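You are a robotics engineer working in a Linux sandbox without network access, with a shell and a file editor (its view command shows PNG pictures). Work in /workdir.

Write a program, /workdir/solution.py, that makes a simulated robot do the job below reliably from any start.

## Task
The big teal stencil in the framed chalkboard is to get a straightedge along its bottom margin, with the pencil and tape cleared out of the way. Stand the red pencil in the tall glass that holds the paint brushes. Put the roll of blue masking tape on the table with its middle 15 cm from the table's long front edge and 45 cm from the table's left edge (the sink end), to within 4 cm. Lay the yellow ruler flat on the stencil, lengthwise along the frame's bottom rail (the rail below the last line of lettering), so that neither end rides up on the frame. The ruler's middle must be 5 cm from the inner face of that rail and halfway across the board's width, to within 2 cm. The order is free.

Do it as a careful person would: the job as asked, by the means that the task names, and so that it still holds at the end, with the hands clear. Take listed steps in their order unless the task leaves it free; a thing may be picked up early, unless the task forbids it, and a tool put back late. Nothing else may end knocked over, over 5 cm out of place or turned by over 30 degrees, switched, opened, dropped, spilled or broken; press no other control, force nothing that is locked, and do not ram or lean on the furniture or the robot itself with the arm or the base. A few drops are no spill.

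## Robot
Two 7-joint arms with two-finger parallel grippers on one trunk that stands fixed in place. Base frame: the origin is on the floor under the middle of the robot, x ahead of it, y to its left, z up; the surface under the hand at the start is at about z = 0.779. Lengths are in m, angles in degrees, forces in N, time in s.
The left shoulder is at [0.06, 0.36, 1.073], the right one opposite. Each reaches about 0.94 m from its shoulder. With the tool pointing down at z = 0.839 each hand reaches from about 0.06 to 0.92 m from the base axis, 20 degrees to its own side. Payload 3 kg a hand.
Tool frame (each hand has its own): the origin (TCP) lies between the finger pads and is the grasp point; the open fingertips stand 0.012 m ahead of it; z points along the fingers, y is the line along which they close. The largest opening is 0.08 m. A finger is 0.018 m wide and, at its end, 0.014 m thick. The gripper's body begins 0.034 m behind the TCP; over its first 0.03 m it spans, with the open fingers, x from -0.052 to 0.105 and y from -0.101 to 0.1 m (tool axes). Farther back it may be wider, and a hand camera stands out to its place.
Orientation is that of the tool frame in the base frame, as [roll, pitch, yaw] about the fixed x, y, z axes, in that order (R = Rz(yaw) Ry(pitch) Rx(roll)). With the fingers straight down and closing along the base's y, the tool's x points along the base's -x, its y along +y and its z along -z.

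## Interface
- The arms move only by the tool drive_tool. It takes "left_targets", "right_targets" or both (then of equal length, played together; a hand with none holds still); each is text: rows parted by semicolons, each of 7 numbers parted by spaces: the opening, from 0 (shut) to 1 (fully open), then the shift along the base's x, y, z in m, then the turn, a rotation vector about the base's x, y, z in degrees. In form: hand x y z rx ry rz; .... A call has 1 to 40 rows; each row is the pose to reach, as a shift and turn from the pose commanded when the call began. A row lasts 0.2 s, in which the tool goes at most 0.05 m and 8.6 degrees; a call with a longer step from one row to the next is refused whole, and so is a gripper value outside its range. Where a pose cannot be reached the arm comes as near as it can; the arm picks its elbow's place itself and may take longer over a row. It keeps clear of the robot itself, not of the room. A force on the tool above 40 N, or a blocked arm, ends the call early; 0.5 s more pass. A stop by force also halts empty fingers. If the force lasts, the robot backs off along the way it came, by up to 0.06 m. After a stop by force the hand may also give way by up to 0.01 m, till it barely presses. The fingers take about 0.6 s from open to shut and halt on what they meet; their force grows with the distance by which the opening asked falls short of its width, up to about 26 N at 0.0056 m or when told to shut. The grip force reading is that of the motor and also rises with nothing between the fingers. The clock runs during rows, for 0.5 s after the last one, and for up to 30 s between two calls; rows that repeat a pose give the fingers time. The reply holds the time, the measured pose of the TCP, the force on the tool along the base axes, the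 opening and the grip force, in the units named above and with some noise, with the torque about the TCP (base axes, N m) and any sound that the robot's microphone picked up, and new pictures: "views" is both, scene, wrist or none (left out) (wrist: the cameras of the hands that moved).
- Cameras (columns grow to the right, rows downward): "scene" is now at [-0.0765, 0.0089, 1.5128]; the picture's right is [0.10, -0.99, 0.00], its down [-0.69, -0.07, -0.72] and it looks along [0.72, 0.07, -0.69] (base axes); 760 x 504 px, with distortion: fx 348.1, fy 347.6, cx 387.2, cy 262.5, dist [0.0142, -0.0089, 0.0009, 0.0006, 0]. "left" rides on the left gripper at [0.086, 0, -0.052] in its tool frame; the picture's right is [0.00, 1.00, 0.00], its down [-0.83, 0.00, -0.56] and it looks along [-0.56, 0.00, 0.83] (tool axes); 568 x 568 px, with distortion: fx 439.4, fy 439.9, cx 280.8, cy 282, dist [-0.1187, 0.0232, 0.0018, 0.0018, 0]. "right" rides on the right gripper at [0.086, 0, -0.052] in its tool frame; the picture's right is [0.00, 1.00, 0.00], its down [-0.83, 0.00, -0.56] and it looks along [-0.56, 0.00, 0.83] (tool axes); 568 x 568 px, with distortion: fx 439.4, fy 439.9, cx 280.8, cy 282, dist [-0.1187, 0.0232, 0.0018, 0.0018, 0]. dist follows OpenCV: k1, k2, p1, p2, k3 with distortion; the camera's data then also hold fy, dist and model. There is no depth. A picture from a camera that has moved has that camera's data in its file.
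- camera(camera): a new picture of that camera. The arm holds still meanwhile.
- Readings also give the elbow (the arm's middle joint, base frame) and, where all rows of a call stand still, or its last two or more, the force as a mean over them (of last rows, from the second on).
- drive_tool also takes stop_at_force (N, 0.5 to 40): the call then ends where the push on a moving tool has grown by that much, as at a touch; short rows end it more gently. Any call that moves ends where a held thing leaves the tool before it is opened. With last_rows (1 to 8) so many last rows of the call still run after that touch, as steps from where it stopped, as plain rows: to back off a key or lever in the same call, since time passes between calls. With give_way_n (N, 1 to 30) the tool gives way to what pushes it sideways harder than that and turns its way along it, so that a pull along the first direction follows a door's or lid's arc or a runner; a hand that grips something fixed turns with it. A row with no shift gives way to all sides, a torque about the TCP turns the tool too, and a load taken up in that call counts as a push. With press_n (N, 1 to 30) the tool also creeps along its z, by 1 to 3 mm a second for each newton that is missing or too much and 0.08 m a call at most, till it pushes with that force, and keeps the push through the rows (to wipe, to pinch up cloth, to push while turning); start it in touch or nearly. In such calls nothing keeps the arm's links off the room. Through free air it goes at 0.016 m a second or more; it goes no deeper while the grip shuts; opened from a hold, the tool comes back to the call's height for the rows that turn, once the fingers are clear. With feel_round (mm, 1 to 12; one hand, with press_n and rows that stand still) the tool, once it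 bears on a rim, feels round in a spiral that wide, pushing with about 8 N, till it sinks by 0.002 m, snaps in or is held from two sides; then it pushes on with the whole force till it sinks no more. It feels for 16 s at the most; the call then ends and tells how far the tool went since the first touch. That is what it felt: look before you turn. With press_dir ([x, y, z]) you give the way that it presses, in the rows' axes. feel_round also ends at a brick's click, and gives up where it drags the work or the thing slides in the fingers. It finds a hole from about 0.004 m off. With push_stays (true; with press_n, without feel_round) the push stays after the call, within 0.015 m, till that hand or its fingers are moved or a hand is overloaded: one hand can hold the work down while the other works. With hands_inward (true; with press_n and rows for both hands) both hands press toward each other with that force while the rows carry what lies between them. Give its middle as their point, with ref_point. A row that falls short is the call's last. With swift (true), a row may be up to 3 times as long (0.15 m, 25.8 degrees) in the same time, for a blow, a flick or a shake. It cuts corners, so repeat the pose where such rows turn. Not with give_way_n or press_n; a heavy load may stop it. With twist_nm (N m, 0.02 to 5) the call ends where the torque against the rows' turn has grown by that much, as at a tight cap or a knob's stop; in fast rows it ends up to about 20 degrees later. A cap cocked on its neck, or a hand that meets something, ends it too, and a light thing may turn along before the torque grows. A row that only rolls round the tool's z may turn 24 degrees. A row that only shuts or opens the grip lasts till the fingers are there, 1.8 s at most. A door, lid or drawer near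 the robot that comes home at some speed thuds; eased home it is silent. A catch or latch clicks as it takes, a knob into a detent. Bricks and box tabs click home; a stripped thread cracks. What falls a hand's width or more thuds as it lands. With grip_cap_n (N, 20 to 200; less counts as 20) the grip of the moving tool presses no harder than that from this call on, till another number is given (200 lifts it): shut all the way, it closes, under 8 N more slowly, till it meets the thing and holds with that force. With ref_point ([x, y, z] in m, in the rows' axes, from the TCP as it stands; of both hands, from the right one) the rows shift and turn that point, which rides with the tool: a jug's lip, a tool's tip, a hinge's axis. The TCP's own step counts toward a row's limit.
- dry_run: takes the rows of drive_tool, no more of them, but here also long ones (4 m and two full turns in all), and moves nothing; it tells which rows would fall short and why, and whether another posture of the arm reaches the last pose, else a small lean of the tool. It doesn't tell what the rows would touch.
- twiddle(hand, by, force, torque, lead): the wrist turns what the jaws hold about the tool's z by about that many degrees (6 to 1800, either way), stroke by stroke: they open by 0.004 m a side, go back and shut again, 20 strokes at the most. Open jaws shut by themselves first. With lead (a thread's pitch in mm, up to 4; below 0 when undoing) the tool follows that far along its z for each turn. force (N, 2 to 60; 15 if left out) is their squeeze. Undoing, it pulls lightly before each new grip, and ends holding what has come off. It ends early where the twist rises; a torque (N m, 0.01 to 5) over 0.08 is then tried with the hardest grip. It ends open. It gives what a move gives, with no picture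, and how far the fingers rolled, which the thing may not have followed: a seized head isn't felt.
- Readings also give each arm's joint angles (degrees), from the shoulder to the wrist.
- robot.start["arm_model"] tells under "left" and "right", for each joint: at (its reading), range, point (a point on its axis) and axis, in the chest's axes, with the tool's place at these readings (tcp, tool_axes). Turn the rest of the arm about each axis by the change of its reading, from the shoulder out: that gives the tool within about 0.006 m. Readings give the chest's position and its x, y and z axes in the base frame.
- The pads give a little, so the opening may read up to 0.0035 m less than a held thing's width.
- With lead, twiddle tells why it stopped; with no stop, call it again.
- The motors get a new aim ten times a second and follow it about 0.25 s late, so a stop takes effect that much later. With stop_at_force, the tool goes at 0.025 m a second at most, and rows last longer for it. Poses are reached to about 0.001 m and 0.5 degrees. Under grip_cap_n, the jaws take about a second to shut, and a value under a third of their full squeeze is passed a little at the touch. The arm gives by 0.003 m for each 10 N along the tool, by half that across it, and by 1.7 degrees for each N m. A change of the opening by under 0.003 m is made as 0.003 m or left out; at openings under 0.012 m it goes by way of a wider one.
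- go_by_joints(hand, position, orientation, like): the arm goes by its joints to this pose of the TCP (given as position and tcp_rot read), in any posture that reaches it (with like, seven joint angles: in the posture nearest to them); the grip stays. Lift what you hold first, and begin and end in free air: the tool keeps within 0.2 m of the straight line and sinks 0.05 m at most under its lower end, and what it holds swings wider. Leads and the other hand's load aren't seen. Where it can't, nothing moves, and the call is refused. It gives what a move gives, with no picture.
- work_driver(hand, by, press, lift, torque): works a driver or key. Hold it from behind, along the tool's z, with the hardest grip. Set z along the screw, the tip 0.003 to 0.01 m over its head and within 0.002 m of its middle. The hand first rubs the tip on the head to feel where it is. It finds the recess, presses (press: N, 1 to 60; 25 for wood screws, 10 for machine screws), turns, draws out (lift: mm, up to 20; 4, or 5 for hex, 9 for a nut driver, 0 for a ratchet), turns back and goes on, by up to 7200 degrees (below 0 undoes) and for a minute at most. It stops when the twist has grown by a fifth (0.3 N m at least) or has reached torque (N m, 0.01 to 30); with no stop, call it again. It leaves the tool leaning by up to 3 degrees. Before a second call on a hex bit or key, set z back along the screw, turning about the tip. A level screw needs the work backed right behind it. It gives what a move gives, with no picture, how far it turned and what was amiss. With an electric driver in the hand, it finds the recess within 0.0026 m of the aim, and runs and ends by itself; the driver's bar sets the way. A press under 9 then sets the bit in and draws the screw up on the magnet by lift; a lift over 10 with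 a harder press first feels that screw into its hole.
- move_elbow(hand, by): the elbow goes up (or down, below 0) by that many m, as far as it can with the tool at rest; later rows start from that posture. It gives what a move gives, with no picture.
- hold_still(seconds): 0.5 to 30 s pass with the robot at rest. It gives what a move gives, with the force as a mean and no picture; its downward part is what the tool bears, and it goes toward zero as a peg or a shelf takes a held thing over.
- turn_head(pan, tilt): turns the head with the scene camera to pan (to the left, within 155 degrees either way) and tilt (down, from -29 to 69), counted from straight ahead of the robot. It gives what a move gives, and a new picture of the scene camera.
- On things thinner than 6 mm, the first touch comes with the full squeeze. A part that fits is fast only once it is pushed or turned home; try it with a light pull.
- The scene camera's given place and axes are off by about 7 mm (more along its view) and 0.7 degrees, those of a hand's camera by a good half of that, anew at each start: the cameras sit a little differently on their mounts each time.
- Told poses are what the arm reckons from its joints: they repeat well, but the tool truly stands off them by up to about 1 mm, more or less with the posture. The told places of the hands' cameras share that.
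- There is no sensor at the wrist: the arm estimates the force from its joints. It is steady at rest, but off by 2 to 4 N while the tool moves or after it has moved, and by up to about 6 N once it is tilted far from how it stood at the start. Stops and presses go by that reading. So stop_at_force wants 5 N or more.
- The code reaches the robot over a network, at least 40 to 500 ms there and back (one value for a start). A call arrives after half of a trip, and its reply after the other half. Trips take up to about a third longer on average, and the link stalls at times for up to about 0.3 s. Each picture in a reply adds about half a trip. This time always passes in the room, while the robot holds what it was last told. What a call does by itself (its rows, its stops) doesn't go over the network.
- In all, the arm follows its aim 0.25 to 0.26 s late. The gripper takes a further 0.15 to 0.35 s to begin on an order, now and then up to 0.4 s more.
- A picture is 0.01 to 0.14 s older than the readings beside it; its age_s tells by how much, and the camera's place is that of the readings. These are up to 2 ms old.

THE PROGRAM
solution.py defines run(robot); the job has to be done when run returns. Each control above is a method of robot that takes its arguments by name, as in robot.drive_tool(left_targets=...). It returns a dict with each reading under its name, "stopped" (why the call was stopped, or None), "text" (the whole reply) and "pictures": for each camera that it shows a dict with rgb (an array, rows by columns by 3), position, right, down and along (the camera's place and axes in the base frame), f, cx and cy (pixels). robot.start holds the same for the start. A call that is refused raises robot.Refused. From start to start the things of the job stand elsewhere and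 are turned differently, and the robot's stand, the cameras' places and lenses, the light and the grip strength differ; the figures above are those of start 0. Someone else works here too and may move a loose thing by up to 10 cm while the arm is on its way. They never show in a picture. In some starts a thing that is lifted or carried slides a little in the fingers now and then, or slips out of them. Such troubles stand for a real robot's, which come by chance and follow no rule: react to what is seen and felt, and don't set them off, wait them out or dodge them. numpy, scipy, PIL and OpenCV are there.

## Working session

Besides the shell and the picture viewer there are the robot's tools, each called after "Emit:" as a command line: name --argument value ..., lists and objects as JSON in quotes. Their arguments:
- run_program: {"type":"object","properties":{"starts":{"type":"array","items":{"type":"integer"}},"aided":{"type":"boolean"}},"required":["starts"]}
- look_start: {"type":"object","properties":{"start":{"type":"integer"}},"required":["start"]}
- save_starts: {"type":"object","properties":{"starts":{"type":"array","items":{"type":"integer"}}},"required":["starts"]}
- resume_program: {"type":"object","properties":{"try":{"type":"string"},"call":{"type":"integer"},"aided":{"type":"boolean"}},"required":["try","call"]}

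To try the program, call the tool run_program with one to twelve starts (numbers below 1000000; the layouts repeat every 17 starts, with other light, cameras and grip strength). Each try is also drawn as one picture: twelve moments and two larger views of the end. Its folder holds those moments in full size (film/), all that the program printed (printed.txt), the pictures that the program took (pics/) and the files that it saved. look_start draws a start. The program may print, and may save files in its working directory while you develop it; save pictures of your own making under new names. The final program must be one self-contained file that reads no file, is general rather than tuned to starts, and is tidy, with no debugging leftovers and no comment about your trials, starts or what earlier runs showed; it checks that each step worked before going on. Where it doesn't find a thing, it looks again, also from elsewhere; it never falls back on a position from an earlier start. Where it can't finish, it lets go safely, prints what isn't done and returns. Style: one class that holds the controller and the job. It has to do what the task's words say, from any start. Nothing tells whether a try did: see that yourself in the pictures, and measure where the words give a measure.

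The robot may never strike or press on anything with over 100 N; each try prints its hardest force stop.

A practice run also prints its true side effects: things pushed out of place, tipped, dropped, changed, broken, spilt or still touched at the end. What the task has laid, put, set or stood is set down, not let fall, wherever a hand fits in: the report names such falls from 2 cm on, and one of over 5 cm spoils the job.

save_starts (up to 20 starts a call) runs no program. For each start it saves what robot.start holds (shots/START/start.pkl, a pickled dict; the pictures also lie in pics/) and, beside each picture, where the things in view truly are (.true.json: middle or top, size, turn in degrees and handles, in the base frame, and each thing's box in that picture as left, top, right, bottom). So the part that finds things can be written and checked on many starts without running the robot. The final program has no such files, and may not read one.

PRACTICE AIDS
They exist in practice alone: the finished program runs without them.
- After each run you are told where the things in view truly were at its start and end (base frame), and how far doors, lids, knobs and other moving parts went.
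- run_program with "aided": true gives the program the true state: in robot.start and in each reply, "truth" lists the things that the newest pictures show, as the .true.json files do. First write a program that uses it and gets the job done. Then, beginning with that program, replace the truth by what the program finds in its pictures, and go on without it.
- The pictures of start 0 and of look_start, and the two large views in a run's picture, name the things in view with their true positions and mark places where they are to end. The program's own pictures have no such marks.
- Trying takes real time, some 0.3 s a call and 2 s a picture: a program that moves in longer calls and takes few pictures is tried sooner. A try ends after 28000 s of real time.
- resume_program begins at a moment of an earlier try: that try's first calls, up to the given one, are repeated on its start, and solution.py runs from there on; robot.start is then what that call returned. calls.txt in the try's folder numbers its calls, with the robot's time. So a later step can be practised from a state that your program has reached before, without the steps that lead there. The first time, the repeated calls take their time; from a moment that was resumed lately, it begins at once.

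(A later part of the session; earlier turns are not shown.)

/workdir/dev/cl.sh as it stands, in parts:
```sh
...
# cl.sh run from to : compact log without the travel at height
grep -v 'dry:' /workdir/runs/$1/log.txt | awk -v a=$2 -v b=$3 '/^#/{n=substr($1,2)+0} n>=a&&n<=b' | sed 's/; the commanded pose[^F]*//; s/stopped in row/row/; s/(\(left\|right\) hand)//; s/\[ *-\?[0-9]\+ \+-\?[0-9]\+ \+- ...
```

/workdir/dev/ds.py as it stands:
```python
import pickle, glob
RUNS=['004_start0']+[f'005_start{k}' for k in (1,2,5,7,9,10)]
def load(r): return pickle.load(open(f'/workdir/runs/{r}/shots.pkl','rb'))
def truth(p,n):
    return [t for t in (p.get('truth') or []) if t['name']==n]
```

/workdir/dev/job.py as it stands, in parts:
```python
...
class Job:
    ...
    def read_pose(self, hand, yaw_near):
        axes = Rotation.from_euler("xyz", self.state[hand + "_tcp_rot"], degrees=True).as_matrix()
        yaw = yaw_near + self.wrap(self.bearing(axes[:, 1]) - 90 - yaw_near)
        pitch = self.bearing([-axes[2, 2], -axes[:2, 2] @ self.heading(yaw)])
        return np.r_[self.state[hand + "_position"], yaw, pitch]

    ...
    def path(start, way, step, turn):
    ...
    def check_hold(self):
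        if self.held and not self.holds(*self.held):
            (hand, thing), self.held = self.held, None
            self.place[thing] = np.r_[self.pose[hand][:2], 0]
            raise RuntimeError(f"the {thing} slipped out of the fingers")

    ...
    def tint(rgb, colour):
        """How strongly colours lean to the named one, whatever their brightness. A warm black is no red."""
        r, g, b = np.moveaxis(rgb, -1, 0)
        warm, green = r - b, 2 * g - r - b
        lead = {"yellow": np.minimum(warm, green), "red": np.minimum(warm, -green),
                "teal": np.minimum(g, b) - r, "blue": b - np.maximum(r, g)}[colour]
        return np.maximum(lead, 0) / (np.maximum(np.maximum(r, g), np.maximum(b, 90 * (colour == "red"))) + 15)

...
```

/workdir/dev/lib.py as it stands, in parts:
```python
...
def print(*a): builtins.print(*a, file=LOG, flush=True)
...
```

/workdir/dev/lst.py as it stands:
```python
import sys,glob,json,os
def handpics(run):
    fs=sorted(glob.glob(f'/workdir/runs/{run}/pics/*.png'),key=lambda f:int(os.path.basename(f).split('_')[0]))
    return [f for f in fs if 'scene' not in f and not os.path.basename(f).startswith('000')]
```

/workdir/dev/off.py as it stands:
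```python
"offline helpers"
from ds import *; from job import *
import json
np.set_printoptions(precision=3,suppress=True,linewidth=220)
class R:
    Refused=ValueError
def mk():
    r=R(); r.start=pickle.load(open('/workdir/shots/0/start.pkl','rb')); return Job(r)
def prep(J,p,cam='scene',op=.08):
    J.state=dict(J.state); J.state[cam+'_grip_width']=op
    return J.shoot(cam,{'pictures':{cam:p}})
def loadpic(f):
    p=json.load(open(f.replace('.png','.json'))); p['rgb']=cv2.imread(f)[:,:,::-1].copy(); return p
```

```bash
cd /workdir; grep -n "SETBACK\|choose_hand\|choose_side\|draw_clear\|see_eraser\|pencil \[" runs/021_start13/log.txt | cut -c1-140; cat runs/021_start13/printed.txt; python -c "
import pickle;d=pickle.load(open('runs/021_start13/end.pkl','rb'));print(d['truth']['pencil']['centre'])"; for s in 130 147 181 198 3 54 71 64 12; do echo "$s: $(grep 'SETBACK' runs/021_start$s/log.txt | sed "s/.*Error('the //; s/').*//; s/ out of the fingers//" | tr '\n' ';') $(grep choose_hand runs/021_start$s/log.txt | tail -n +3 | sed 's/>> choose_hand//; s/array//; s/ //g' | tr '\n' ' ') $(cat runs/021_start$s/printed.txt)"; done
```

```text
41:>> choose_hand ('left', array([-0.   , -0.047,  0.   ]))
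52:SETBACK do_tape RuntimeError('the tape slipped out of the fingers') t 77.6
61:>> choose_hand ('left', array([-0.   , -0.047,  0.   ]))
75:SETBACK do_tape RuntimeError('the tape slipped out of the fingers') t 106.2
84:>> choose_hand ('left', array([-0.   , -0.047,  0.   ]))
97:SETBACK do_tape RuntimeError('the tape slipped out of the fingers') t 131.2
106:>> choose_hand ('left', array([-0.   , -0.047,  0.   ]))
118:SETBACK do_tape RuntimeError('the tape slipped out of the fingers') t 154.9
127:>> choose_hand ('left', array([-0.   , -0.047,  0.   ]))
155:>> see_eraser False
163:>> choose_hand ('right', array([-0.069,  0.   ,  0.   ]))
175:SETBACK do_pencil RuntimeError('the pencil slipped out of the fingers') t 217.8
181:>> see_eraser False
189:>> choose_hand ('right', array([-0.069,  0.   ,  0.   ]))
201:SETBACK do_pencil RuntimeError('the pencil slipped out of the fingers') t 246.5
208:>> see_eraser False
216:>> choose_hand ('right', array([-0.069,  0.   ,  0.   ]))
228:SETBACK do_pencil RuntimeError('the pencil slipped out of the fingers') t 277.0
234:>> see_eraser False
242:>> choose_hand ('right', array([-0.069,  0.   ,  0.   ]))
255:>> choose_side 63 free 63 off 0
263:   now pencil [0.497, -0.289, 0.879] -> [0.484, -0.3, 0.878] 38.0 82 t 330.3
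271:>> see_eraser True
277:>> choose_hand ('left', array([0, 0, 0]))
288:SETBACK do_ruler RuntimeError('the ruler slipped out of the fingers') t 363.6
297:>> choose_hand ('left', array([0, 0, 0]))
308:SETBACK do_ruler RuntimeError('the ruler slipped out of the fingers') t 391.6
317:>> choose_hand ('left', array([0, 0, 0]))
350:>> see_eraser True
[0.484, -0.3, 0.878]
130: ruler slipped; ('left',([-0.03,0.,0.])) None ('left',([0.,0.,270.1959])) ('right',([0,0,0]))  
147: tape slipped;tape slipped;tape slipped; ('left',([-0.,-0.047,0.])) ('left',([-0.,-0.047,0.])) ('right',([-0.069,0.,0.])) ('left',([-0.03,0.,0.]))  
181:  ('left',([-0.03,0.,0.]))  
198: pencil slipped;pencil slipped;ruler slipped; ('right',([-0.069,0.,0.])) ('right',([0,0,0])) ('right',([-0.069,0.,0.])) ('left',([-0.03,0.,0.])) ('right',([0,0,0]))  
3: pencil slipped;pencil slipped;pencil slipped; ('right',([-0.069,0.,0.])) ('right',([-0.069,0.,0.])) ('right',([-0.069,0.,0.])) ('right',([0,0,0]))  
54:  ('right',([0,0,0]))  
71: tape slipped; ('right',([-0.069,0.,0.])) ('right',([0,0,0]))  
64: left hand was stopped: stopped in row 3 (left hand): the held thing left the tool; the commanded pose is now the measured one;left hand was stopped: stopped in row 3 (left hand): the held thing left the tool; the commanded pose is now the measured one;ruler slipped; ('left',([-0.,-0.047,0.])) ('right',([-0.069,0.,0.])) ('left',([0,0,0])) None ('left',([0.,0.,89.])) ('left',([0,0,0]))  
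12:  ('left',([0,0,0]))  
```

View /workdir/runs/021_start13/film.png

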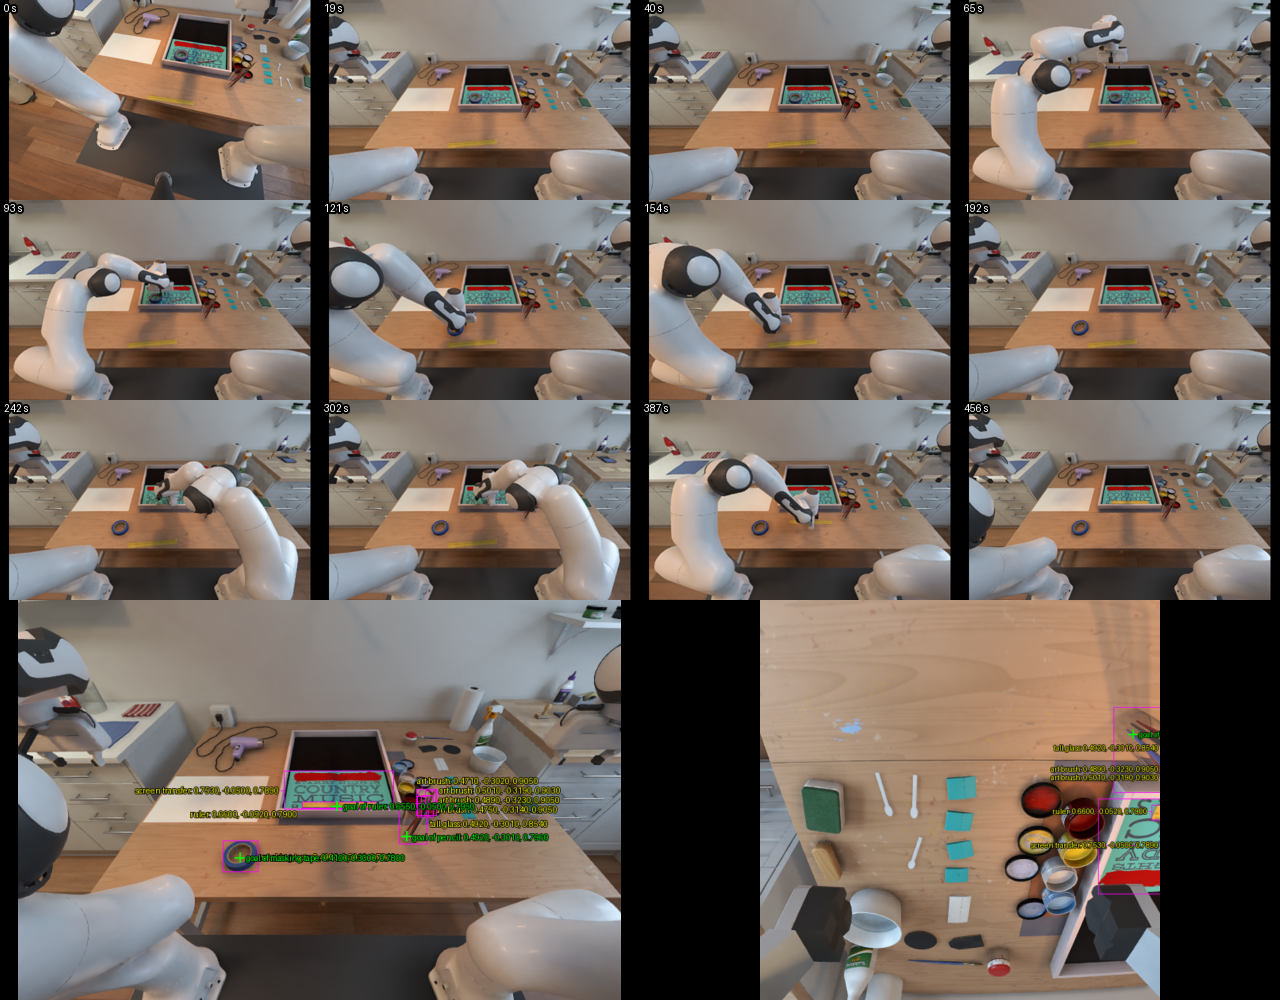

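```bash
cd /workdir; awk '/choose_hand/{c++} c>=1&&c<=2' runs/021_start64/log.txt | grep -v "dry:\|picture\|see glass\|>> lower" | sed 's/; the commanded pose[^F]*//; s/stopped in row/row/; s/(left hand)//' | cut -c1-175 | sed -n 7,60p
```

```text
#61 77.6 l [0.7    0.0208 0.8051]  F [-1.1, 0.3, 2.1] w 0.05 [ 17  52  14  81 -14  49  35] 
#62 78.5 l [0.6999 0.0209 0.8065]  F [-0.7, 0.3, 1.1] w 0.05 [ 17  52  14  81 -14  49  35] 
#63 81.6 l [0.6999 0.021  0.8064]  F [-0.7, 0.5, 1.2] w 0.0188 [ 17  52  14  81 -14  50  36] 
#64 82.9 l [0.6994 0.0205 0.8743] row 3 : the held thing left the toolF [0.6, 1.6, -0.8] w 0.0128 [ 16  45  15  82 -13  55  35] rel [-0.0011  0.0475  0.0733] -91.0 0
SETBACK do_tape RuntimeError('the left hand was stopped: row 3 : the held thing left the tool
#65 84.8 l [0.6995 0.0209 1.099 ]  F [0.2, -0.6, -0.3] w 0.0 [17 35 16 66 -9 81 32] rel [-0.0016  0.0471  0.298 ] -91.0 0
#67 88.9 l [0.4002 0.5802 1.1886]  F [0.9, -0.5, 0.2] w 0.0798 [-14 -29 -16 129  -8  79 -26] 
#69 93.5 l [0.6281 0.0213 1.1004]  F [-0.1, -1.1, 0.4] w 0.0798 [14 20 21 88 -7 73 35] 
>> see tape reach 0.25 sure 3.06 [0.6995 0.0669 0.    ] err [-0.5 -1.1] ang -91.0
#72 95.7 l [0.6906 0.0655 1.098 ]  F [-0.2, 0.7, 1.6] w 0.0798 [13 38 18 59 -6 95 28] 
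>> see tape reach 0.25 sure 3.10 [0.6995 0.0669 0.    ] err [-0.5 -1.1] ang -91.0
>> choose_hand ('left', array([-0.   , -0.047,  0.   ]))
#75 98.5 l [0.6996 0.0197 1.0992]  F [-0.5, -1.1, 1.1] w 0.0488 [ 16  35  18  65 -10  81  33] 
#76 100.5 l [0.6999 0.0197 0.8514]  F [-1.5, 0.6, 1.3] w 0.0488 [ 16  48  16  82 -15  53  36] 
>> see_close tape reach 0 sure 1.98 [0.6995 0.0669 0.    ] err [-0.5 -1.1] ang -91.0
#78 103.7 l [0.6997 0.0207 0.8065]  F [-1.5, 0.0, 2.0] w 0.0488 [ 16  52  15  81 -16  49  36] 
#79 104.8 l [0.6997 0.0196 0.8042]  F [-0.1, 0.4, 1.7] w 0.0488 [ 16  52  15  81 -16  49  36] 
#80 105.6 l [0.6997 0.0198 0.8055]  F [-0.5, 0.8, 1.3] w 0.0488 [ 16  52  15  81 -16  49  36] 
#81 108.5 l [0.6997 0.0198 0.8055]  F [0.9, 1.6, 0.7] w 0.0188 [ 16  52  15  81 -16  49  37] 
#82 109.9 l [0.6991 0.0195 0.8739] row 3 : the held thing left the toolF [-0.7, 0.5, -0.5] w 0.0182 [ 16  45  16  83 -14  54  36] rel [0.0032 0.0316 0.0718] -72.0 0
SETBACK do_tape RuntimeError('the left hand was stopped: row 3 : the held thing left the tool
#83 111.7 l [0.6989 0.0196 1.0988]  F [0.0, 0.3, -1.7] w 0.0 [ 16  34  18  67 -10  80  33] rel [0.0048 0.0319 0.2977] -70.0 0
#85 116.6 l [0.4011 0.5791 1.189 ]  F [-0.3, 0.0, -0.5] w 0.08 [-16 -29 -13 129  -7  79 -26] 
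#87 121.3 l [0.6268 0.0213 1.0998]  F [0.5, 0.1, -0.3] w 0.08 [12 20 23 88 -8 73 36] 
>> see tape reach 0.25 sure 3.01 [0.6959 0.0496 0.    ] err [-0.1 -1.4] ang -70.0
#90 122.8 l [0.6874 0.0492 1.0993]  F [0.1, 0.0, -0.3] w 0.08 [13 40 21 56 -7 96 30] 
>> see tape reach 0.25 sure 3.03 [0.6959 0.0506 0.    ] err [-0.1 -0.4] ang -70.0
```

```bash
cd /workdir; cp dev/job.py dev/job_v7.py; cp dev/job.py solution.py; python -c "import solution"; grep -n "truth\|open(\|pickle\|_log" solution.py; python -m pyflakes solution.py 2>/dev/null; md5sum solution.py
```

```text
840a18976c1587fc1f795d377bb9c84c  solution.py
```

Emit:
run_program --starts '[300,301,302,303,304,305,306,307,308,309,310,311]' --aided false

```text
start 300: the program ran to its end; ended at 323 s after 189 calls; force stops 0; side effects: none; picture: runs/022_start300/film.png
truly, at the start (base frame, m): pencil middle [0.681, -0.17, 0.792], turned -70.0 degrees; tall glass middle [0.482, -0.442, 0.854], turned -169.0 degrees; masking tape middle [0.7, 0.02, 0.801], turned -90.0 degrees; wooden table leaf top [0.41, -0.13, 0.779], turned -90.0 degrees; ruler middle [0.308, -0.197, 0.78], turned -85.0 degrees; screen transfer middle [0.753, -0.1, 0.789], its own corners [[0.606, 0.128, 0.789], [0.606, -0.329, 0.789], [0.9, -0.329, 0.789], [0.9, 0.128, 0.789]], 99% lying open; art brush middle [0.464, -0.452, 0.905], turned -150.0 degrees; art brush middle [0.472, -0.461, 0.905], turned -119.0 degrees; art brush middle [0.489, -0.463, 0.905], turned -71.0 degrees; art brush middle [0.498, -0.454, 0.903], turned -74.0 degrees
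truly, at the end (base frame, m): pencil middle [0.467, -0.442, 0.877], turned 41.0 degrees; tall glass middle [0.482, -0.442, 0.854], turned -169.0 degrees; masking tape middle [0.417, 0.251, 0.791], turned -90.0 degrees; wooden table leaf top [0.41, -0.13, 0.779], turned -90.0 degrees; ruler middle [0.66, -0.101, 0.79], turned -90.0 degrees; screen transfer middle [0.753, -0.1, 0.789], its own corners [[0.606, 0.128, 0.789], [0.606, -0.329, 0.789], [0.9, -0.329, 0.789], [0.9, 0.128, 0.789]], 99% lying open; art brush middle [0.472, -0.461, 0.905], turned -119.0 degrees; art brush middle [0.465, -0.455, 0.905], turned -136.0 degrees; art brush middle [0.489, -0.463, 0.905], turned -71.0 degrees; art brush middle [0.498, -0.454, 0.903], turned -74.0 degrees

start 301: the program ran to its end; ended at 208 s after 147 calls; force stops 0; side effects: none; picture: runs/022_start301/film.png
truly, at the start (base frame, m): pencil middle [0.681, -0.12, 0.792], turned -70.0 degrees; tall glass middle [0.448, -0.348, 0.854], turned 21.0 degrees; masking tape middle [0.7, 0.07, 0.801], turned -90.0 degrees; wooden table leaf top [0.41, -0.08, 0.779], turned -90.0 degrees; ruler middle [0.299, -0.146, 0.78], turned -85.0 degrees; screen transfer middle [0.753, -0.05, 0.789], its own corners [[0.606, 0.179, 0.789], [0.606, -0.278, 0.789], [0.9, -0.278, 0.789], [0.9, 0.179, 0.789]], 99% lying open; art brush middle [0.464, -0.335, 0.905], turned 39.0 degrees; art brush middle [0.455, -0.328, 0.905], turned 70.0 degrees; art brush middle [0.438, -0.329, 0.905], turned 118.0 degrees; art brush middle [0.43, -0.339, 0.903], turned 115.0 degrees; red paste jar middle [0.664, -0.353, 0.802], turned 5.0 degrees; red paste lid middle [0.633, -0.431, 0.788], turned -90.0 degrees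; yellow paste jar middle [0.738, -0.348, 0.802], turned 5.0 degrees
truly, at the end (base frame, m): pencil middle [0.454, -0.343, 0.878], turned -114.0 degrees; tall glass middle [0.448, -0.348, 0.854], turned 21.0 degrees; masking tape middle [0.405, 0.297, 0.791], turned -91.0 degrees; wooden table leaf top [0.41, -0.08, 0.779], turned -90.0 degrees; ruler middle [0.66, -0.052, 0.79], turned -90.0 degrees; screen transfer middle [0.753, -0.05, 0.789], its own corners [[0.606, 0.179, 0.789], [0.606, -0.278, 0.789], [0.9, -0.279, 0.789], [0.9, 0.178, 0.789]], 99% lying open; art brush middle [0.43, -0.339, 0.903], turned 115.0 degrees; art brush middle [0.438, -0.329, 0.905], turned 118.0 degrees; art brush middle [0.465, -0.335, 0.905], turned 38.0 degrees; art brush middle [0.455, -0.327, 0.905], turned 73.0 degrees

start 302: the program ran to its end; ended at 571 s after 358 calls; force stops 0; side effects: none; picture: runs/022_start302/film.png
truly, at the start (base frame, m): pencil middle [0.681, -0.12, 0.792], turned -70.0 degrees; tall glass middle [0.492, -0.301, 0.854], turned 166.0 degrees; masking tape middle [0.7, 0.07, 0.801], turned -90.0 degrees; wooden table leaf top [0.41, -0.08, 0.779], turned -90.0 degrees; ruler middle [0.293, 0.068, 0.78], turned -85.0 degrees; screen transfer middle [0.753, -0.05, 0.789], its own corners [[0.606, 0.178, 0.789], [0.606, -0.279, 0.789], [0.9, -0.279, 0.789], [0.9, 0.178, 0.789]], 99% lying open; art brush middle [0.471, -0.302, 0.905], turned -176.0 degrees; art brush middle [0.501, -0.319, 0.903], turned -100.0 degrees; art brush middle [0.489, -0.323, 0.905], turned -97.0 degrees; art brush middle [0.474, -0.314, 0.905], turned -145.0 degrees
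truly, at the end (base frame, m): pencil middle [0.5, -0.283, 0.879], turned -103.0 degrees; tall glass middle [0.492, -0.301, 0.854], turned 166.0 degrees; masking tape middle [0.412, 0.303, 0.791], turned -62.0 degrees; wooden table leaf top [0.41, -0.08, 0.779], turned -90.0 degrees; ruler middle [0.659, -0.051, 0.79], turned -90.0 degrees; screen transfer middle [0.753, -0.05, 0.789], its own corners [[0.606, 0.178, 0.789], [0.606, -0.279, 0.789], [0.9, -0.279, 0.789], [0.9, 0.178, 0.789]], 99% lying open; art brush middle [0.489, -0.323, 0.905], turned -97.0 degrees; art brush middle [0.474, -0.314, 0.905], turned -145.0 degrees; art brush middle [0.501, -0.319, 0.903], turned -100.0 degrees; art brush middle [0.471, -0.302, 0.905], turned -176.0 degrees

start 303: the program ran to its end; ended at 250 s after 149 calls; force stops 0; side effects: none; picture: runs/022_start303/film.png
truly, at the start (base frame, m): pencil middle [0.681, -0.12, 0.792], turned -70.0 degrees; tall glass middle [0.429, -0.362, 0.854], turned -11.0 degrees; masking tape middle [0.7, 0.07, 0.801], turned -90.0 degrees; wooden table leaf top [0.41, -0.08, 0.779], turned -90.0 degrees; ruler middle [0.482, 0.06, 0.78], turned -85.0 degrees; screen transfer middle [0.753, -0.05, 0.789], its own corners [[0.606, 0.178, 0.789], [0.606, -0.279, 0.789], [0.9, -0.279, 0.789], [0.9, 0.178, 0.789]], 99% lying open; art brush middle [0.446, -0.348, 0.905], turned 39.0 degrees; art brush middle [0.43, -0.34, 0.905], turned 87.0 degrees; art brush middle [0.45, -0.36, 0.905], turned 7.0 degrees; art brush middle [0.418, -0.345, 0.903], turned 83.0 degrees
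truly, at the end (base frame, m): pencil middle [0.424, -0.381, 0.879], turned 84.0 degrees; tall glass middle [0.429, -0.362, 0.854], turned -11.0 degrees; masking tape middle [0.41, 0.299, 0.791], turned -89.0 degrees; wooden table leaf top [0.41, -0.08, 0.779], turned -90.0 degrees; ruler middle [0.66, -0.05, 0.79], turned -90.0 degrees; screen transfer middle [0.753, -0.05, 0.789], its own corners [[0.606, 0.178, 0.789], [0.606, -0.279, 0.789], [0.9, -0.279, 0.789], [0.9, 0.178, 0.789]], 99% lying open; art brush middle [0.45, -0.36, 0.905], turned 7.0 degrees; art brush middle [0.446, -0.348, 0.905], turned 39.0 degrees; art brush middle [0.418, -0.345, 0.903], turned 83.0 degrees; art brush middle [0.43, -0.34, 0.905], turned 87.0 degrees

start 304: the program ran to its end; ended at 325 s after 225 calls; force stops 0; side effects: none; picture: runs/022_start304/film.png
truly, at the start (base frame, m): pencil middle [0.631, -0.17, 0.792], turned -70.0 degrees; tall glass middle [0.327, -0.328, 0.854], turned 103.0 degrees; masking tape middle [0.65, 0.02, 0.801], turned -90.0 degrees; wooden table leaf top [0.36, -0.13, 0.779], turned -90.0 degrees; ruler middle [0.403, 0.008, 0.78], turned -85.0 degrees; screen transfer middle [0.703, -0.1, 0.789], its own corners [[0.556, 0.129, 0.789], [0.556, -0.328, 0.789], [0.85, -0.328, 0.789], [0.85, 0.129, 0.789]], 99% lying open; art brush middle [0.316, -0.344, 0.903], turned -163.0 degrees; art brush middle [0.316, -0.31, 0.905], turned 121.0 degrees; art brush middle [0.306, -0.336, 0.905], turned -160.0 degrees; red paste jar middle [0.614, -0.403, 0.802], turned 5.0 degrees; art brush middle [0.308, -0.318, 0.905], turned 152.0 degrees; yellow paste jar middle [0.688, -0.398, 0.802], turned 5.0 degrees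; red paste lid middle [0.583, -0.481, 0.788], turned -90.0 degrees; yellow paste lid middle [0.681, -0.477, 0.788], turned -90.0 degrees; white paste jar middle [0.761, -0.42, 0.802], turned 5.0 degrees; white paste lid middle [0.759, -0.496, 0.787], turned -90.0 degrees
truly, at the end (base frame, m): pencil middle [0.344, -0.326, 0.878], turned -171.0 degrees; tall glass middle [0.327, -0.328, 0.854], turned 103.0 degrees; masking tape middle [0.352, 0.247, 0.791], turned -89.0 degrees; wooden table leaf top [0.36, -0.13, 0.779], turned -90.0 degrees; ruler middle [0.609, -0.1, 0.79], turned -90.0 degrees; screen transfer middle [0.703, -0.1, 0.789], its own corners [[0.556, 0.129, 0.789], [0.556, -0.328, 0.789], [0.85, -0.328, 0.789], [0.85, 0.129, 0.789]], 99% lying open; art brush middle [0.316, -0.344, 0.903], turned -163.0 degrees; art brush middle [0.306, -0.336, 0.905], turned -159.0 degrees; art brush middle [0.308, -0.318, 0.905], turned 152.0 degrees; art brush middle [0.316, -0.31, 0.905], turned 121.0 degrees; small squeegee middle [0.56, -0.625, 0.782], turned 94.0 degrees

start 305: the program ran to its end; ended at 358 s after 213 calls; force stops 0; side effects: none; picture: runs/022_start305/film.png
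truly, at the start (base frame, m): pencil middle [0.681, -0.17, 0.792], turned -70.0 degrees; tall glass middle [0.434, -0.498, 0.854], turned -66.0 degrees; masking tape middle [0.7, 0.02, 0.801], turned -90.0 degrees; wooden table leaf top [0.41, -0.13, 0.779], turned -90.0 degrees; ruler middle [0.318, -0.04, 0.78], turned -85.0 degrees; screen transfer middle [0.753, -0.1, 0.789], its own corners [[0.606, 0.128, 0.789], [0.606, -0.329, 0.789], [0.9, -0.329, 0.789], [0.9, 0.128, 0.789]], 99% lying open; art brush middle [0.453, -0.487, 0.905], turned 31.0 degrees; art brush middle [0.442, -0.48, 0.903], turned 28.0 degrees; art brush middle [0.455, -0.504, 0.905], turned -17.0 degrees; art brush middle [0.448, -0.514, 0.905], turned -48.0 degrees; red paste jar middle [0.664, -0.403, 0.802], turned 5.0 degrees; yellow paste jar middle [0.738, -0.398, 0.802], turned 5.0 degrees; red paste lid middle [0.633, -0.481, 0.788], turned -90.0 degrees; yellow paste lid middle [0.731, -0.477, 0.788], turned -90.0 degrees; white paste jar middle [0.811, -0.42, 0.802], turned 5.0 degrees
truly, at the end (base frame, m): pencil middle [0.445, -0.495, 0.877], turned -172.0 degrees; tall glass middle [0.434, -0.498, 0.854], turned -66.0 degrees; masking tape middle [0.41, 0.249, 0.791], turned -100.0 degrees; wooden table leaf top [0.41, -0.13, 0.779], turned -90.0 degrees; ruler middle [0.659, -0.1, 0.79], turned -90.0 degrees; screen transfer middle [0.753, -0.1, 0.789], its own corners [[0.606, 0.128, 0.789], [0.606, -0.329, 0.789], [0.9, -0.329, 0.789], [0.9, 0.128, 0.789]], 99% lying open; art brush middle [0.448, -0.514, 0.905], turned -48.0 degrees; art brush middle [0.455, -0.504, 0.905], turned -17.0 degrees; art brush middle [0.453, -0.486, 0.905], turned 32.0 degrees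; art brush middle [0.442, -0.48, 0.903], turned 28.0 degrees

start 306: the program ran to its end; ended at 224 s after 154 calls; force stops 0; side effects: none; picture: runs/022_start306/film.png
truly, at the start (base frame, m): pencil middle [0.731, -0.12, 0.792], turned -70.0 degrees; tall glass middle [0.413, -0.467, 0.854], turned -14.0 degrees; masking tape middle [0.75, 0.07, 0.801], turned -90.0 degrees; wooden table leaf top [0.46, -0.08, 0.779], turned -90.0 degrees; ruler middle [0.435, -0.083, 0.78], turned -85.0 degrees; screen transfer middle [0.803, -0.05, 0.789], its own corners [[0.656, 0.178, 0.789], [0.656, -0.279, 0.789], [0.95, -0.279, 0.789], [0.95, 0.178, 0.789]], 99% lying open; art brush middle [0.415, -0.445, 0.905], turned 84.0 degrees; art brush middle [0.43, -0.454, 0.905], turned 36.0 degrees; art brush middle [0.403, -0.45, 0.903], turned 80.0 degrees; art brush middle [0.434, -0.466, 0.905], turned 4.0 degrees; red paste jar middle [0.714, -0.353, 0.802], turned 5.0 degrees
truly, at the end (base frame, m): pencil middle [0.401, -0.483, 0.879], turned 44.0 degrees; tall glass middle [0.413, -0.467, 0.854], turned -14.0 degrees; masking tape middle [0.461, 0.302, 0.791], turned -89.0 degrees; wooden table leaf top [0.46, -0.08, 0.779], turned -90.0 degrees; ruler middle [0.712, -0.052, 0.79], turned -90.0 degrees; screen transfer middle [0.803, -0.05, 0.789], its own corners [[0.656, 0.178, 0.789], [0.656, -0.279, 0.789], [0.95, -0.279, 0.789], [0.95, 0.178, 0.789]], 99% lying open; art brush middle [0.434, -0.466, 0.905], turned 4.0 degrees; art brush middle [0.43, -0.454, 0.905], turned 36.0 degrees; art brush middle [0.403, -0.45, 0.903], turned 80.0 degrees; art brush middle [0.415, -0.445, 0.905], turned 84.0 degrees

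start 307: the program ran to its end; ended at 292 s after 149 calls; force stops 0; side effects: none; picture: runs/022_start307/film.png
truly, at the start (base frame, m): pencil middle [0.631, -0.12, 0.792], turned -70.0 degrees; tall glass middle [0.38, -0.21, 0.854], turned -125.0 degrees; masking tape middle [0.65, 0.07, 0.801], turned -90.0 degrees; wooden table leaf top [0.36, -0.08, 0.779], turned -90.0 degrees; ruler middle [0.251, -0.029, 0.78], turned -85.0 degrees; screen transfer middle [0.703, -0.05, 0.789], its own corners [[0.556, 0.178, 0.789], [0.556, -0.279, 0.789], [0.85, -0.279, 0.789], [0.85, 0.178, 0.789]], 99% lying open; art brush middle [0.4, -0.22, 0.905], turned -28.0 degrees; art brush middle [0.4, -0.207, 0.903], turned -31.0 degrees; art brush middle [0.385, -0.231, 0.905], turned -76.0 degrees; art brush middle [0.374, -0.23, 0.905], turned -107.0 degrees; red paste jar middle [0.614, -0.353, 0.802], turned 5.0 degrees
truly, at the end (base frame, m): pencil middle [0.365, -0.196, 0.879], turned -57.0 degrees; tall glass middle [0.38, -0.21, 0.854], turned -125.0 degrees; masking tape middle [0.368, 0.299, 0.791], turned -91.0 degrees; wooden table leaf top [0.36, -0.08, 0.779], turned -90.0 degrees; ruler middle [0.609, -0.049, 0.79], turned -90.0 degrees; screen transfer middle [0.703, -0.05, 0.789], its own corners [[0.556, 0.178, 0.789], [0.556, -0.279, 0.789], [0.85, -0.279, 0.789], [0.85, 0.178, 0.789]], 99% lying open; small squeegee middle [0.56, -0.575, 0.782], turned 94.0 degrees; art brush middle [0.385, -0.231, 0.905], turned -76.0 degrees; art brush middle [0.374, -0.23, 0.905], turned -107.0 degrees

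start 308: the program ran to its end; ended at 243 s after 173 calls; force stops 0; side effects: none; picture: runs/022_start308/film.png
truly, at the start (base frame, m): pencil middle [0.631, -0.12, 0.792], turned -70.0 degrees; tall glass middle [0.462, -0.461, 0.854], turned -70.0 degrees; masking tape middle [0.65, 0.07, 0.801], turned -90.0 degrees; wooden table leaf top [0.36, -0.08, 0.779], turned -90.0 degrees; ruler middle [0.246, -0.011, 0.78], turned -85.0 degrees; screen transfer middle [0.703, -0.05, 0.789], its own corners [[0.556, 0.178, 0.789], [0.556, -0.279, 0.789], [0.85, -0.279, 0.789], [0.85, 0.178, 0.789]], 99% lying open; art brush middle [0.481, -0.451, 0.905], turned 28.0 degrees; art brush middle [0.471, -0.443, 0.903], turned 25.0 degrees; art brush middle [0.482, -0.468, 0.905], turned -20.0 degrees; art brush middle [0.475, -0.478, 0.905], turned -51.0 degrees; red paste jar middle [0.614, -0.353, 0.802], turned 5.0 degrees; yellow paste jar middle [0.688, -0.348, 0.802], turned 5.0 degrees; red paste lid middle [0.583, -0.431, 0.788], turned -90.0 degrees; yellow paste lid middle [0.681, -0.427, 0.788], turned -90.0 degrees; white paste jar middle [0.761, -0.37, 0.802], turned 5.0 degrees; white paste lid middle [0.759, -0.446, 0.787], turned -90.0 degrees
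truly, at the end (base frame, m): pencil middle [0.445, -0.467, 0.878], turned 39.0 degrees; tall glass middle [0.462, -0.461, 0.854], turned -70.0 degrees; masking tape middle [0.361, 0.298, 0.791], turned -89.0 degrees; wooden table leaf top [0.36, -0.08, 0.779], turned -90.0 degrees; ruler middle [0.611, -0.049, 0.79], turned -90.0 degrees; screen transfer middle [0.703, -0.05, 0.789], its own corners [[0.556, 0.178, 0.789], [0.556, -0.279, 0.789], [0.85, -0.279, 0.789], [0.85, 0.178, 0.789]], 99% lying open; art brush middle [0.475, -0.478, 0.905], turned -51.0 degrees; art brush middle [0.482, -0.468, 0.905], turned -20.0 degrees; art brush middle [0.481, -0.451, 0.905], turned 28.0 degrees; art brush middle [0.471, -0.443, 0.904], turned 23.0 degrees; small squeegee middle [0.56, -0.575, 0.782], turned 94.0 degrees

start 309: the program ran to its end; ended at 254 s after 152 calls; force stops 0; side effects: none; picture: runs/022_start309/film.png
truly, at the start (base frame, m): pencil middle [0.681, -0.17, 0.792], turned -70.0 degrees; tall glass middle [0.424, -0.361, 0.854], turned -163.0 degrees; masking tape middle [0.7, 0.02, 0.801], turned -90.0 degrees; wooden table leaf top [0.41, -0.13, 0.779], turned -90.0 degrees; ruler middle [0.348, -0.059, 0.78], turned -85.0 degrees; screen transfer middle [0.753, -0.1, 0.789], its own corners [[0.606, 0.129, 0.789], [0.606, -0.328, 0.789], [0.9, -0.328, 0.789], [0.9, 0.129, 0.789]], 99% lying open; art brush middle [0.441, -0.371, 0.903], turned -69.0 degrees; art brush middle [0.433, -0.381, 0.905], turned -65.0 degrees; art brush middle [0.416, -0.381, 0.905], turned -113.0 degrees; art brush middle [0.407, -0.373, 0.905], turned -145.0 degrees; backing sheet middle [0.722, 0.46, 0.779], its own corners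 [[0.572, 0.69, 0.779], [0.572, 0.23, 0.779], [0.872, 0.23, 0.779], [0.872, 0.69, 0.779]], 100% lying open
truly, at the end (base frame, m): pencil middle [0.425, -0.37, 0.876], turned 94.0 degrees; tall glass middle [0.424, -0.361, 0.854], turned -163.0 degrees; masking tape middle [0.41, 0.248, 0.791], turned -90.0 degrees; wooden table leaf top [0.41, -0.13, 0.779], turned -90.0 degrees; ruler middle [0.66, -0.103, 0.79], turned -90.0 degrees; screen transfer middle [0.753, -0.1, 0.789], its own corners [[0.606, 0.129, 0.789], [0.606, -0.328, 0.789], [0.9, -0.328, 0.789], [0.9, 0.129, 0.789]], 99% lying open; art brush middle [0.416, -0.381, 0.905], turned -113.0 degrees; art brush middle [0.435, -0.381, 0.905], turned -55.0 degrees; art brush middle [0.407, -0.373, 0.905], turned -145.0 degrees; art brush middle [0.441, -0.371, 0.903], turned -68.0 degrees

start 310: the program ran to its end; ended at 306 s after 195 calls; force stops 0; side effects: none; picture: runs/022_start310/film.png
truly, at the start (base frame, m): pencil middle [0.681, -0.17, 0.792], turned -70.0 degrees; tall glass middle [0.436, -0.375, 0.854], turned -34.0 degrees; masking tape middle [0.7, 0.02, 0.801], turned -90.0 degrees; wooden table leaf top [0.41, -0.13, 0.779], turned -90.0 degrees; ruler middle [0.331, -0.079, 0.78], turned -85.0 degrees; screen transfer middle [0.753, -0.1, 0.789], its own corners [[0.606, 0.129, 0.789], [0.606, -0.328, 0.789], [0.9, -0.328, 0.789], [0.9, 0.129, 0.789]], 99% lying open; art brush middle [0.446, -0.355, 0.905], turned 64.0 degrees; art brush middle [0.457, -0.369, 0.905], turned 16.0 degrees; art brush middle [0.433, -0.355, 0.903], turned 61.0 degrees; art brush middle [0.456, -0.381, 0.905], turned -16.0 degrees; red paste jar middle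 [0.664, -0.403, 0.802], turned 5.0 degrees
truly, at the end (base frame, m): pencil middle [0.443, -0.368, 0.876], turned -138.0 degrees; tall glass middle [0.436, -0.375, 0.854], turned -34.0 degrees; masking tape middle [0.41, 0.243, 0.791], turned -91.0 degrees; wooden table leaf top [0.41, -0.13, 0.779], turned -90.0 degrees; ruler middle [0.661, -0.101, 0.79], turned -90.0 degrees; screen transfer middle [0.753, -0.1, 0.789], its own corners [[0.606, 0.129, 0.789], [0.606, -0.328, 0.789], [0.9, -0.328, 0.789], [0.9, 0.129, 0.789]], 99% lying open; art brush middle [0.456, -0.381, 0.905], turned -16.0 degrees; art brush middle [0.457, -0.369, 0.905], turned 16.0 degrees; art brush middle [0.444, -0.354, 0.905], turned 74.0 degrees; art brush middle [0.433, -0.355, 0.903], turned 61.0 degrees

start 311: the program ran to its end; ended at 254 s after 171 calls; force stops 0; side effects: none; picture: runs/022_start311/film.png
truly, at the start (base frame, m): pencil middle [0.631, -0.12, 0.792], turned -70.0 degrees; tall glass middle [0.247, -0.082, 0.854], turned -120.0 degrees; masking tape middle [0.65, 0.07, 0.801], turned -90.0 degrees; ruler middle [0.469, 0.145, 0.78], turned -85.0 degrees; screen transfer middle [0.703, -0.05, 0.789], its own corners [[0.556, 0.178, 0.789], [0.556, -0.279, 0.789], [0.85, -0.279, 0.789], [0.85, 0.178, 0.789]], 99% lying open; art brush middle [0.267, -0.09, 0.905], turned -22.0 degrees; art brush middle [0.266, -0.078, 0.903], turned -26.0 degrees; art brush middle [0.254, -0.102, 0.905], turned -71.0 degrees; art brush middle [0.242, -0.103, 0.905], turned -102.0 degrees
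truly, at the end (base frame, m): pencil middle [0.235, -0.072, 0.878], turned -41.0 degrees; tall glass middle [0.247, -0.082, 0.854], turned -120.0 degrees; masking tape middle [0.358, 0.299, 0.791], turned -88.0 degrees; ruler middle [0.609, -0.052, 0.79], turned -90.0 degrees; screen transfer middle [0.703, -0.05, 0.789], its own corners [[0.556, 0.178, 0.789], [0.556, -0.279, 0.789], [0.85, -0.279, 0.789], [0.85, 0.178, 0.789]], 99% lying open; small squeegee middle [0.56, -0.575, 0.782], turned 94.0 degrees
```

```bash
cd /workdir; for s in $(seq 300 311); do echo "$s calls $(wc -l < runs/022_start$s/calls.txt) pics $(ls runs/022_start$s/pics/*.png | wc -l) printed: $(cat runs/022_start$s/printed.txt)"; done; ls runs/022_start302 ; ls runs/022_start302/pics/*.png | xargs -n1 basename | tr '\n' ' '; cat dev/mont.py
```

```text
300 calls 189 pics 38 printed: 
301 calls 147 pics 32 printed: 
302 calls 358 pics 65 printed: 
303 calls 149 pics 33 printed: 
304 calls 225 pics 44 printed: 
305 calls 213 pics 40 printed: 
306 calls 154 pics 33 printed: 
307 calls 149 pics 33 printed: 
308 calls 173 pics 36 printed: 
309 calls 152 pics 33 printed: 
310 calls 195 pics 38 printed: 
311 calls 171 pics 36 printed: 
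calls.txt
film
film.png
pics
printed.txt
solution.py
000_left.png 000_right.png 000_scene.png 006_scene.png 009_right.png 013_right.png 016_right.png 022_left.png 026_left.png 029_left.png 033_left.png 037_left.png 040_scene.png 044_left.png 047_scene.png 050_right.png 054_right.png 060_left.png 063_left.png 068_left.png 083_left.png 087_left.png 091_left.png 106_left.png 109_left.png 114_left.png 129_left.png 132_left.png 136_left.png 153_left.png 157_left.png 161_left.png 175_left.png 178_left.png 182_left.png 194_left.png 198_left.png 212_left.png 215_left.png 219_left.png 226_left.png 229_left.png 233_left.png 250_left.png 256_right.png 259_right.png 262_right.png 267_right.png 278_right.png 288_right.png 293_left.png 298_left.png 311_left.png 314_left.png 326_left.png 329_left.png 333_left.png 347_left.png 351_left.png 363_left.png 368_left.png 386_left.png 389_left.png 394_right.png 399_left.png import sys, pickle, numpy as np, cv2
def mont(ims, out, cols=3, size=None):
    if size: ims=[cv2.resize(i,size,interpolation=cv2.INTER_AREA) for i in ims]
    ims=list(ims)
    while len(ims)%cols: ims.append(np.zeros_like(ims[0]))
    cv2.imwrite(out,np.vstack([np.hstack(ims[k:k+cols]) for k in range(0,len(ims),cols)])[:,:,::-1])
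```

View /workdir/runs/022_start302/film.png

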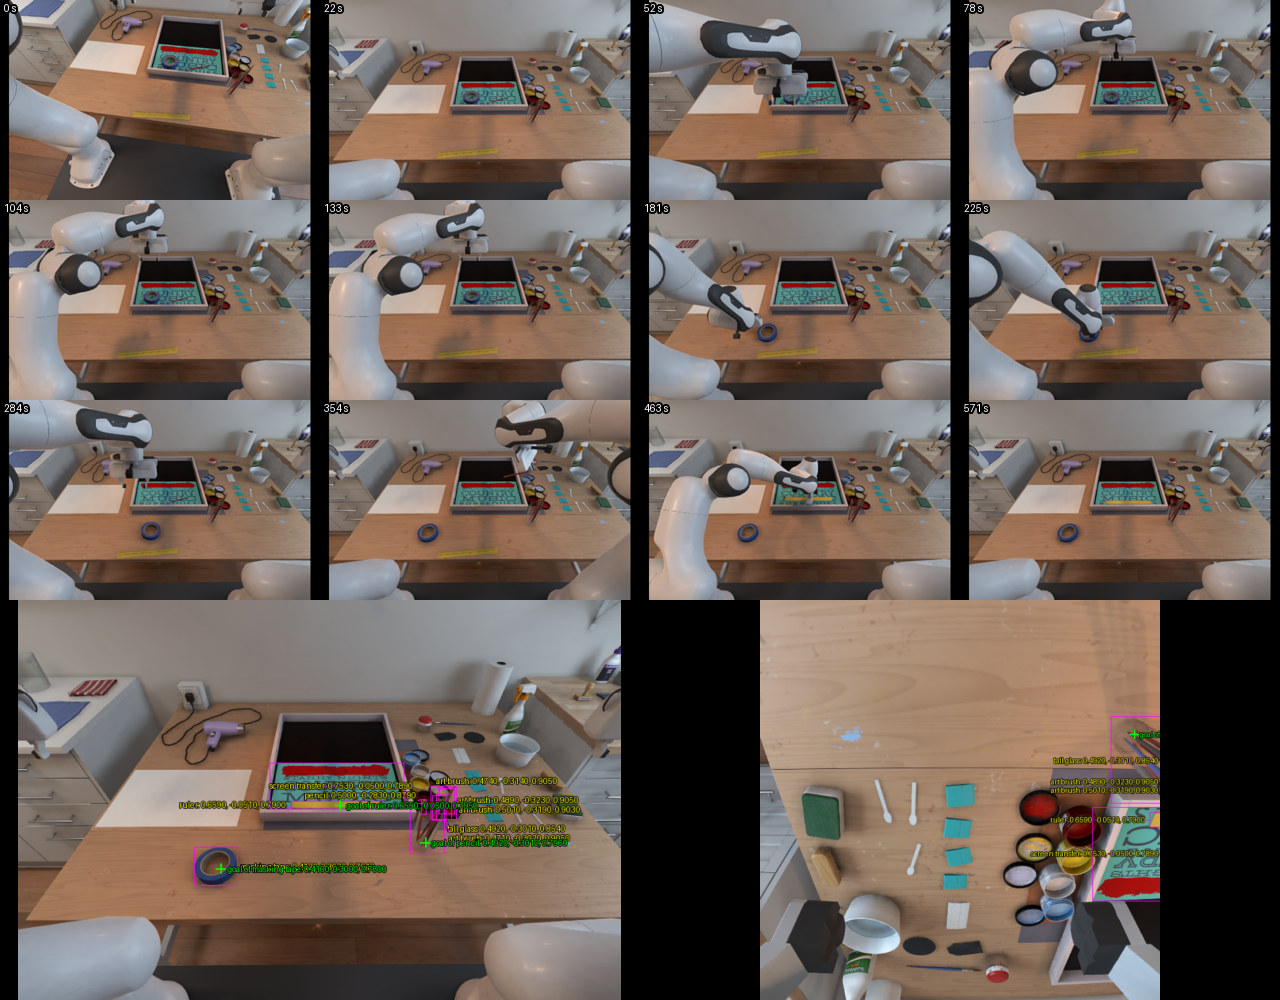

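```bash
cd /workdir/dev; cat > t_takes.py <<'E'
import sys
from off import *
from lst import handpics
import os
J=mk()
for run in sys.argv[1:]:
    fs=handpics(run); n=[int(os.path.basename(f)[:3]) for f in fs]; out=[]
    for k,f in enumerate(fs):
        p=json.load(open(f.replace('.png','.json')))
        if p['position'][2]<1.0:
            rgb=np.float32(cv2.imread(f)[150:420,150:420,::-1])
            b,y=(J.tint(rgb,'blue')>.25).mean(),(J.tint(rgb,'yellow')>.22).mean()
            out.append(f"{'T' if b>.05 else 'R' if y>.05 else 'P'}{n[k]}({p['position'][0]:.2f},{p['position'][1]:.2f})+{n[k+1]-n[k]}")
    print(run[-3:],' '.join(out))
E
python t_takes.py $(for s in $(seq 300 311); do echo 022_start$s; done)
```

```text
300 T69(0.61,-0.03)+22 P108(0.63,-0.02)+13 R142(0.30,-0.08)+14 R187(0.68,-0.01)+19
301 T63(0.61,0.02)+22 P103(0.63,0.03)+12 R137(0.29,-0.06)+18
302 T68(0.61,0.02)+15 T91(0.62,0.02)+15 T114(0.62,0.02)+15 T136(0.64,0.10)+17 T161(0.33,0.15)+14 T182(0.33,0.14)+12 T198(0.32,0.09)+14 T219(0.31,0.07)+7 T233(0.34,0.11)+17 P267(0.63,0.03)+11 R298(0.29,0.15)+13 R333(0.68,0.04)+14 R351(0.66,0.04)+12 R368(0.66,0.04)+18
303 T69(0.61,0.02)+20 P107(0.63,0.03)+12 R141(0.47,0.14)+19
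304 T68(0.56,-0.03)+17 T93(0.54,-0.03)+21 P131(0.58,-0.02)+12 R164(0.39,0.09)+15 R189(0.36,-0.15)+13 R210(0.39,-0.01)+11 R225(0.39,-0.01)+17
305 T70(0.61,-0.02)+14 T93(0.60,-0.04)+17 T114(0.34,-0.04)+21 P152(0.63,-0.02)+16 R191(0.33,-0.12)+15 R213(0.66,-0.01)+19
306 T69(0.67,0.12)+21 P108(0.68,0.03)+12 R145(0.43,0.00)+22
307 T72(0.56,0.02)+23 P112(0.58,0.03)+13 R147(0.24,0.06)+17
308 T71(0.56,0.02)+23 P111(0.58,0.03)+19 R151(0.24,0.07)+12 R168(0.24,0.07)+18
309 T69(0.61,-0.03)+19 P106(0.63,-0.02)+13 R143(0.34,0.03)+20
310 T68(0.61,-0.03)+20 P106(0.63,-0.02)+14 P154(0.63,-0.02)+14 R191(0.32,0.01)+21
311 T67(0.56,0.02)+21 P106(0.58,0.03)+14 R142(0.46,0.23)+17 R166(0.61,0.10)+17
```

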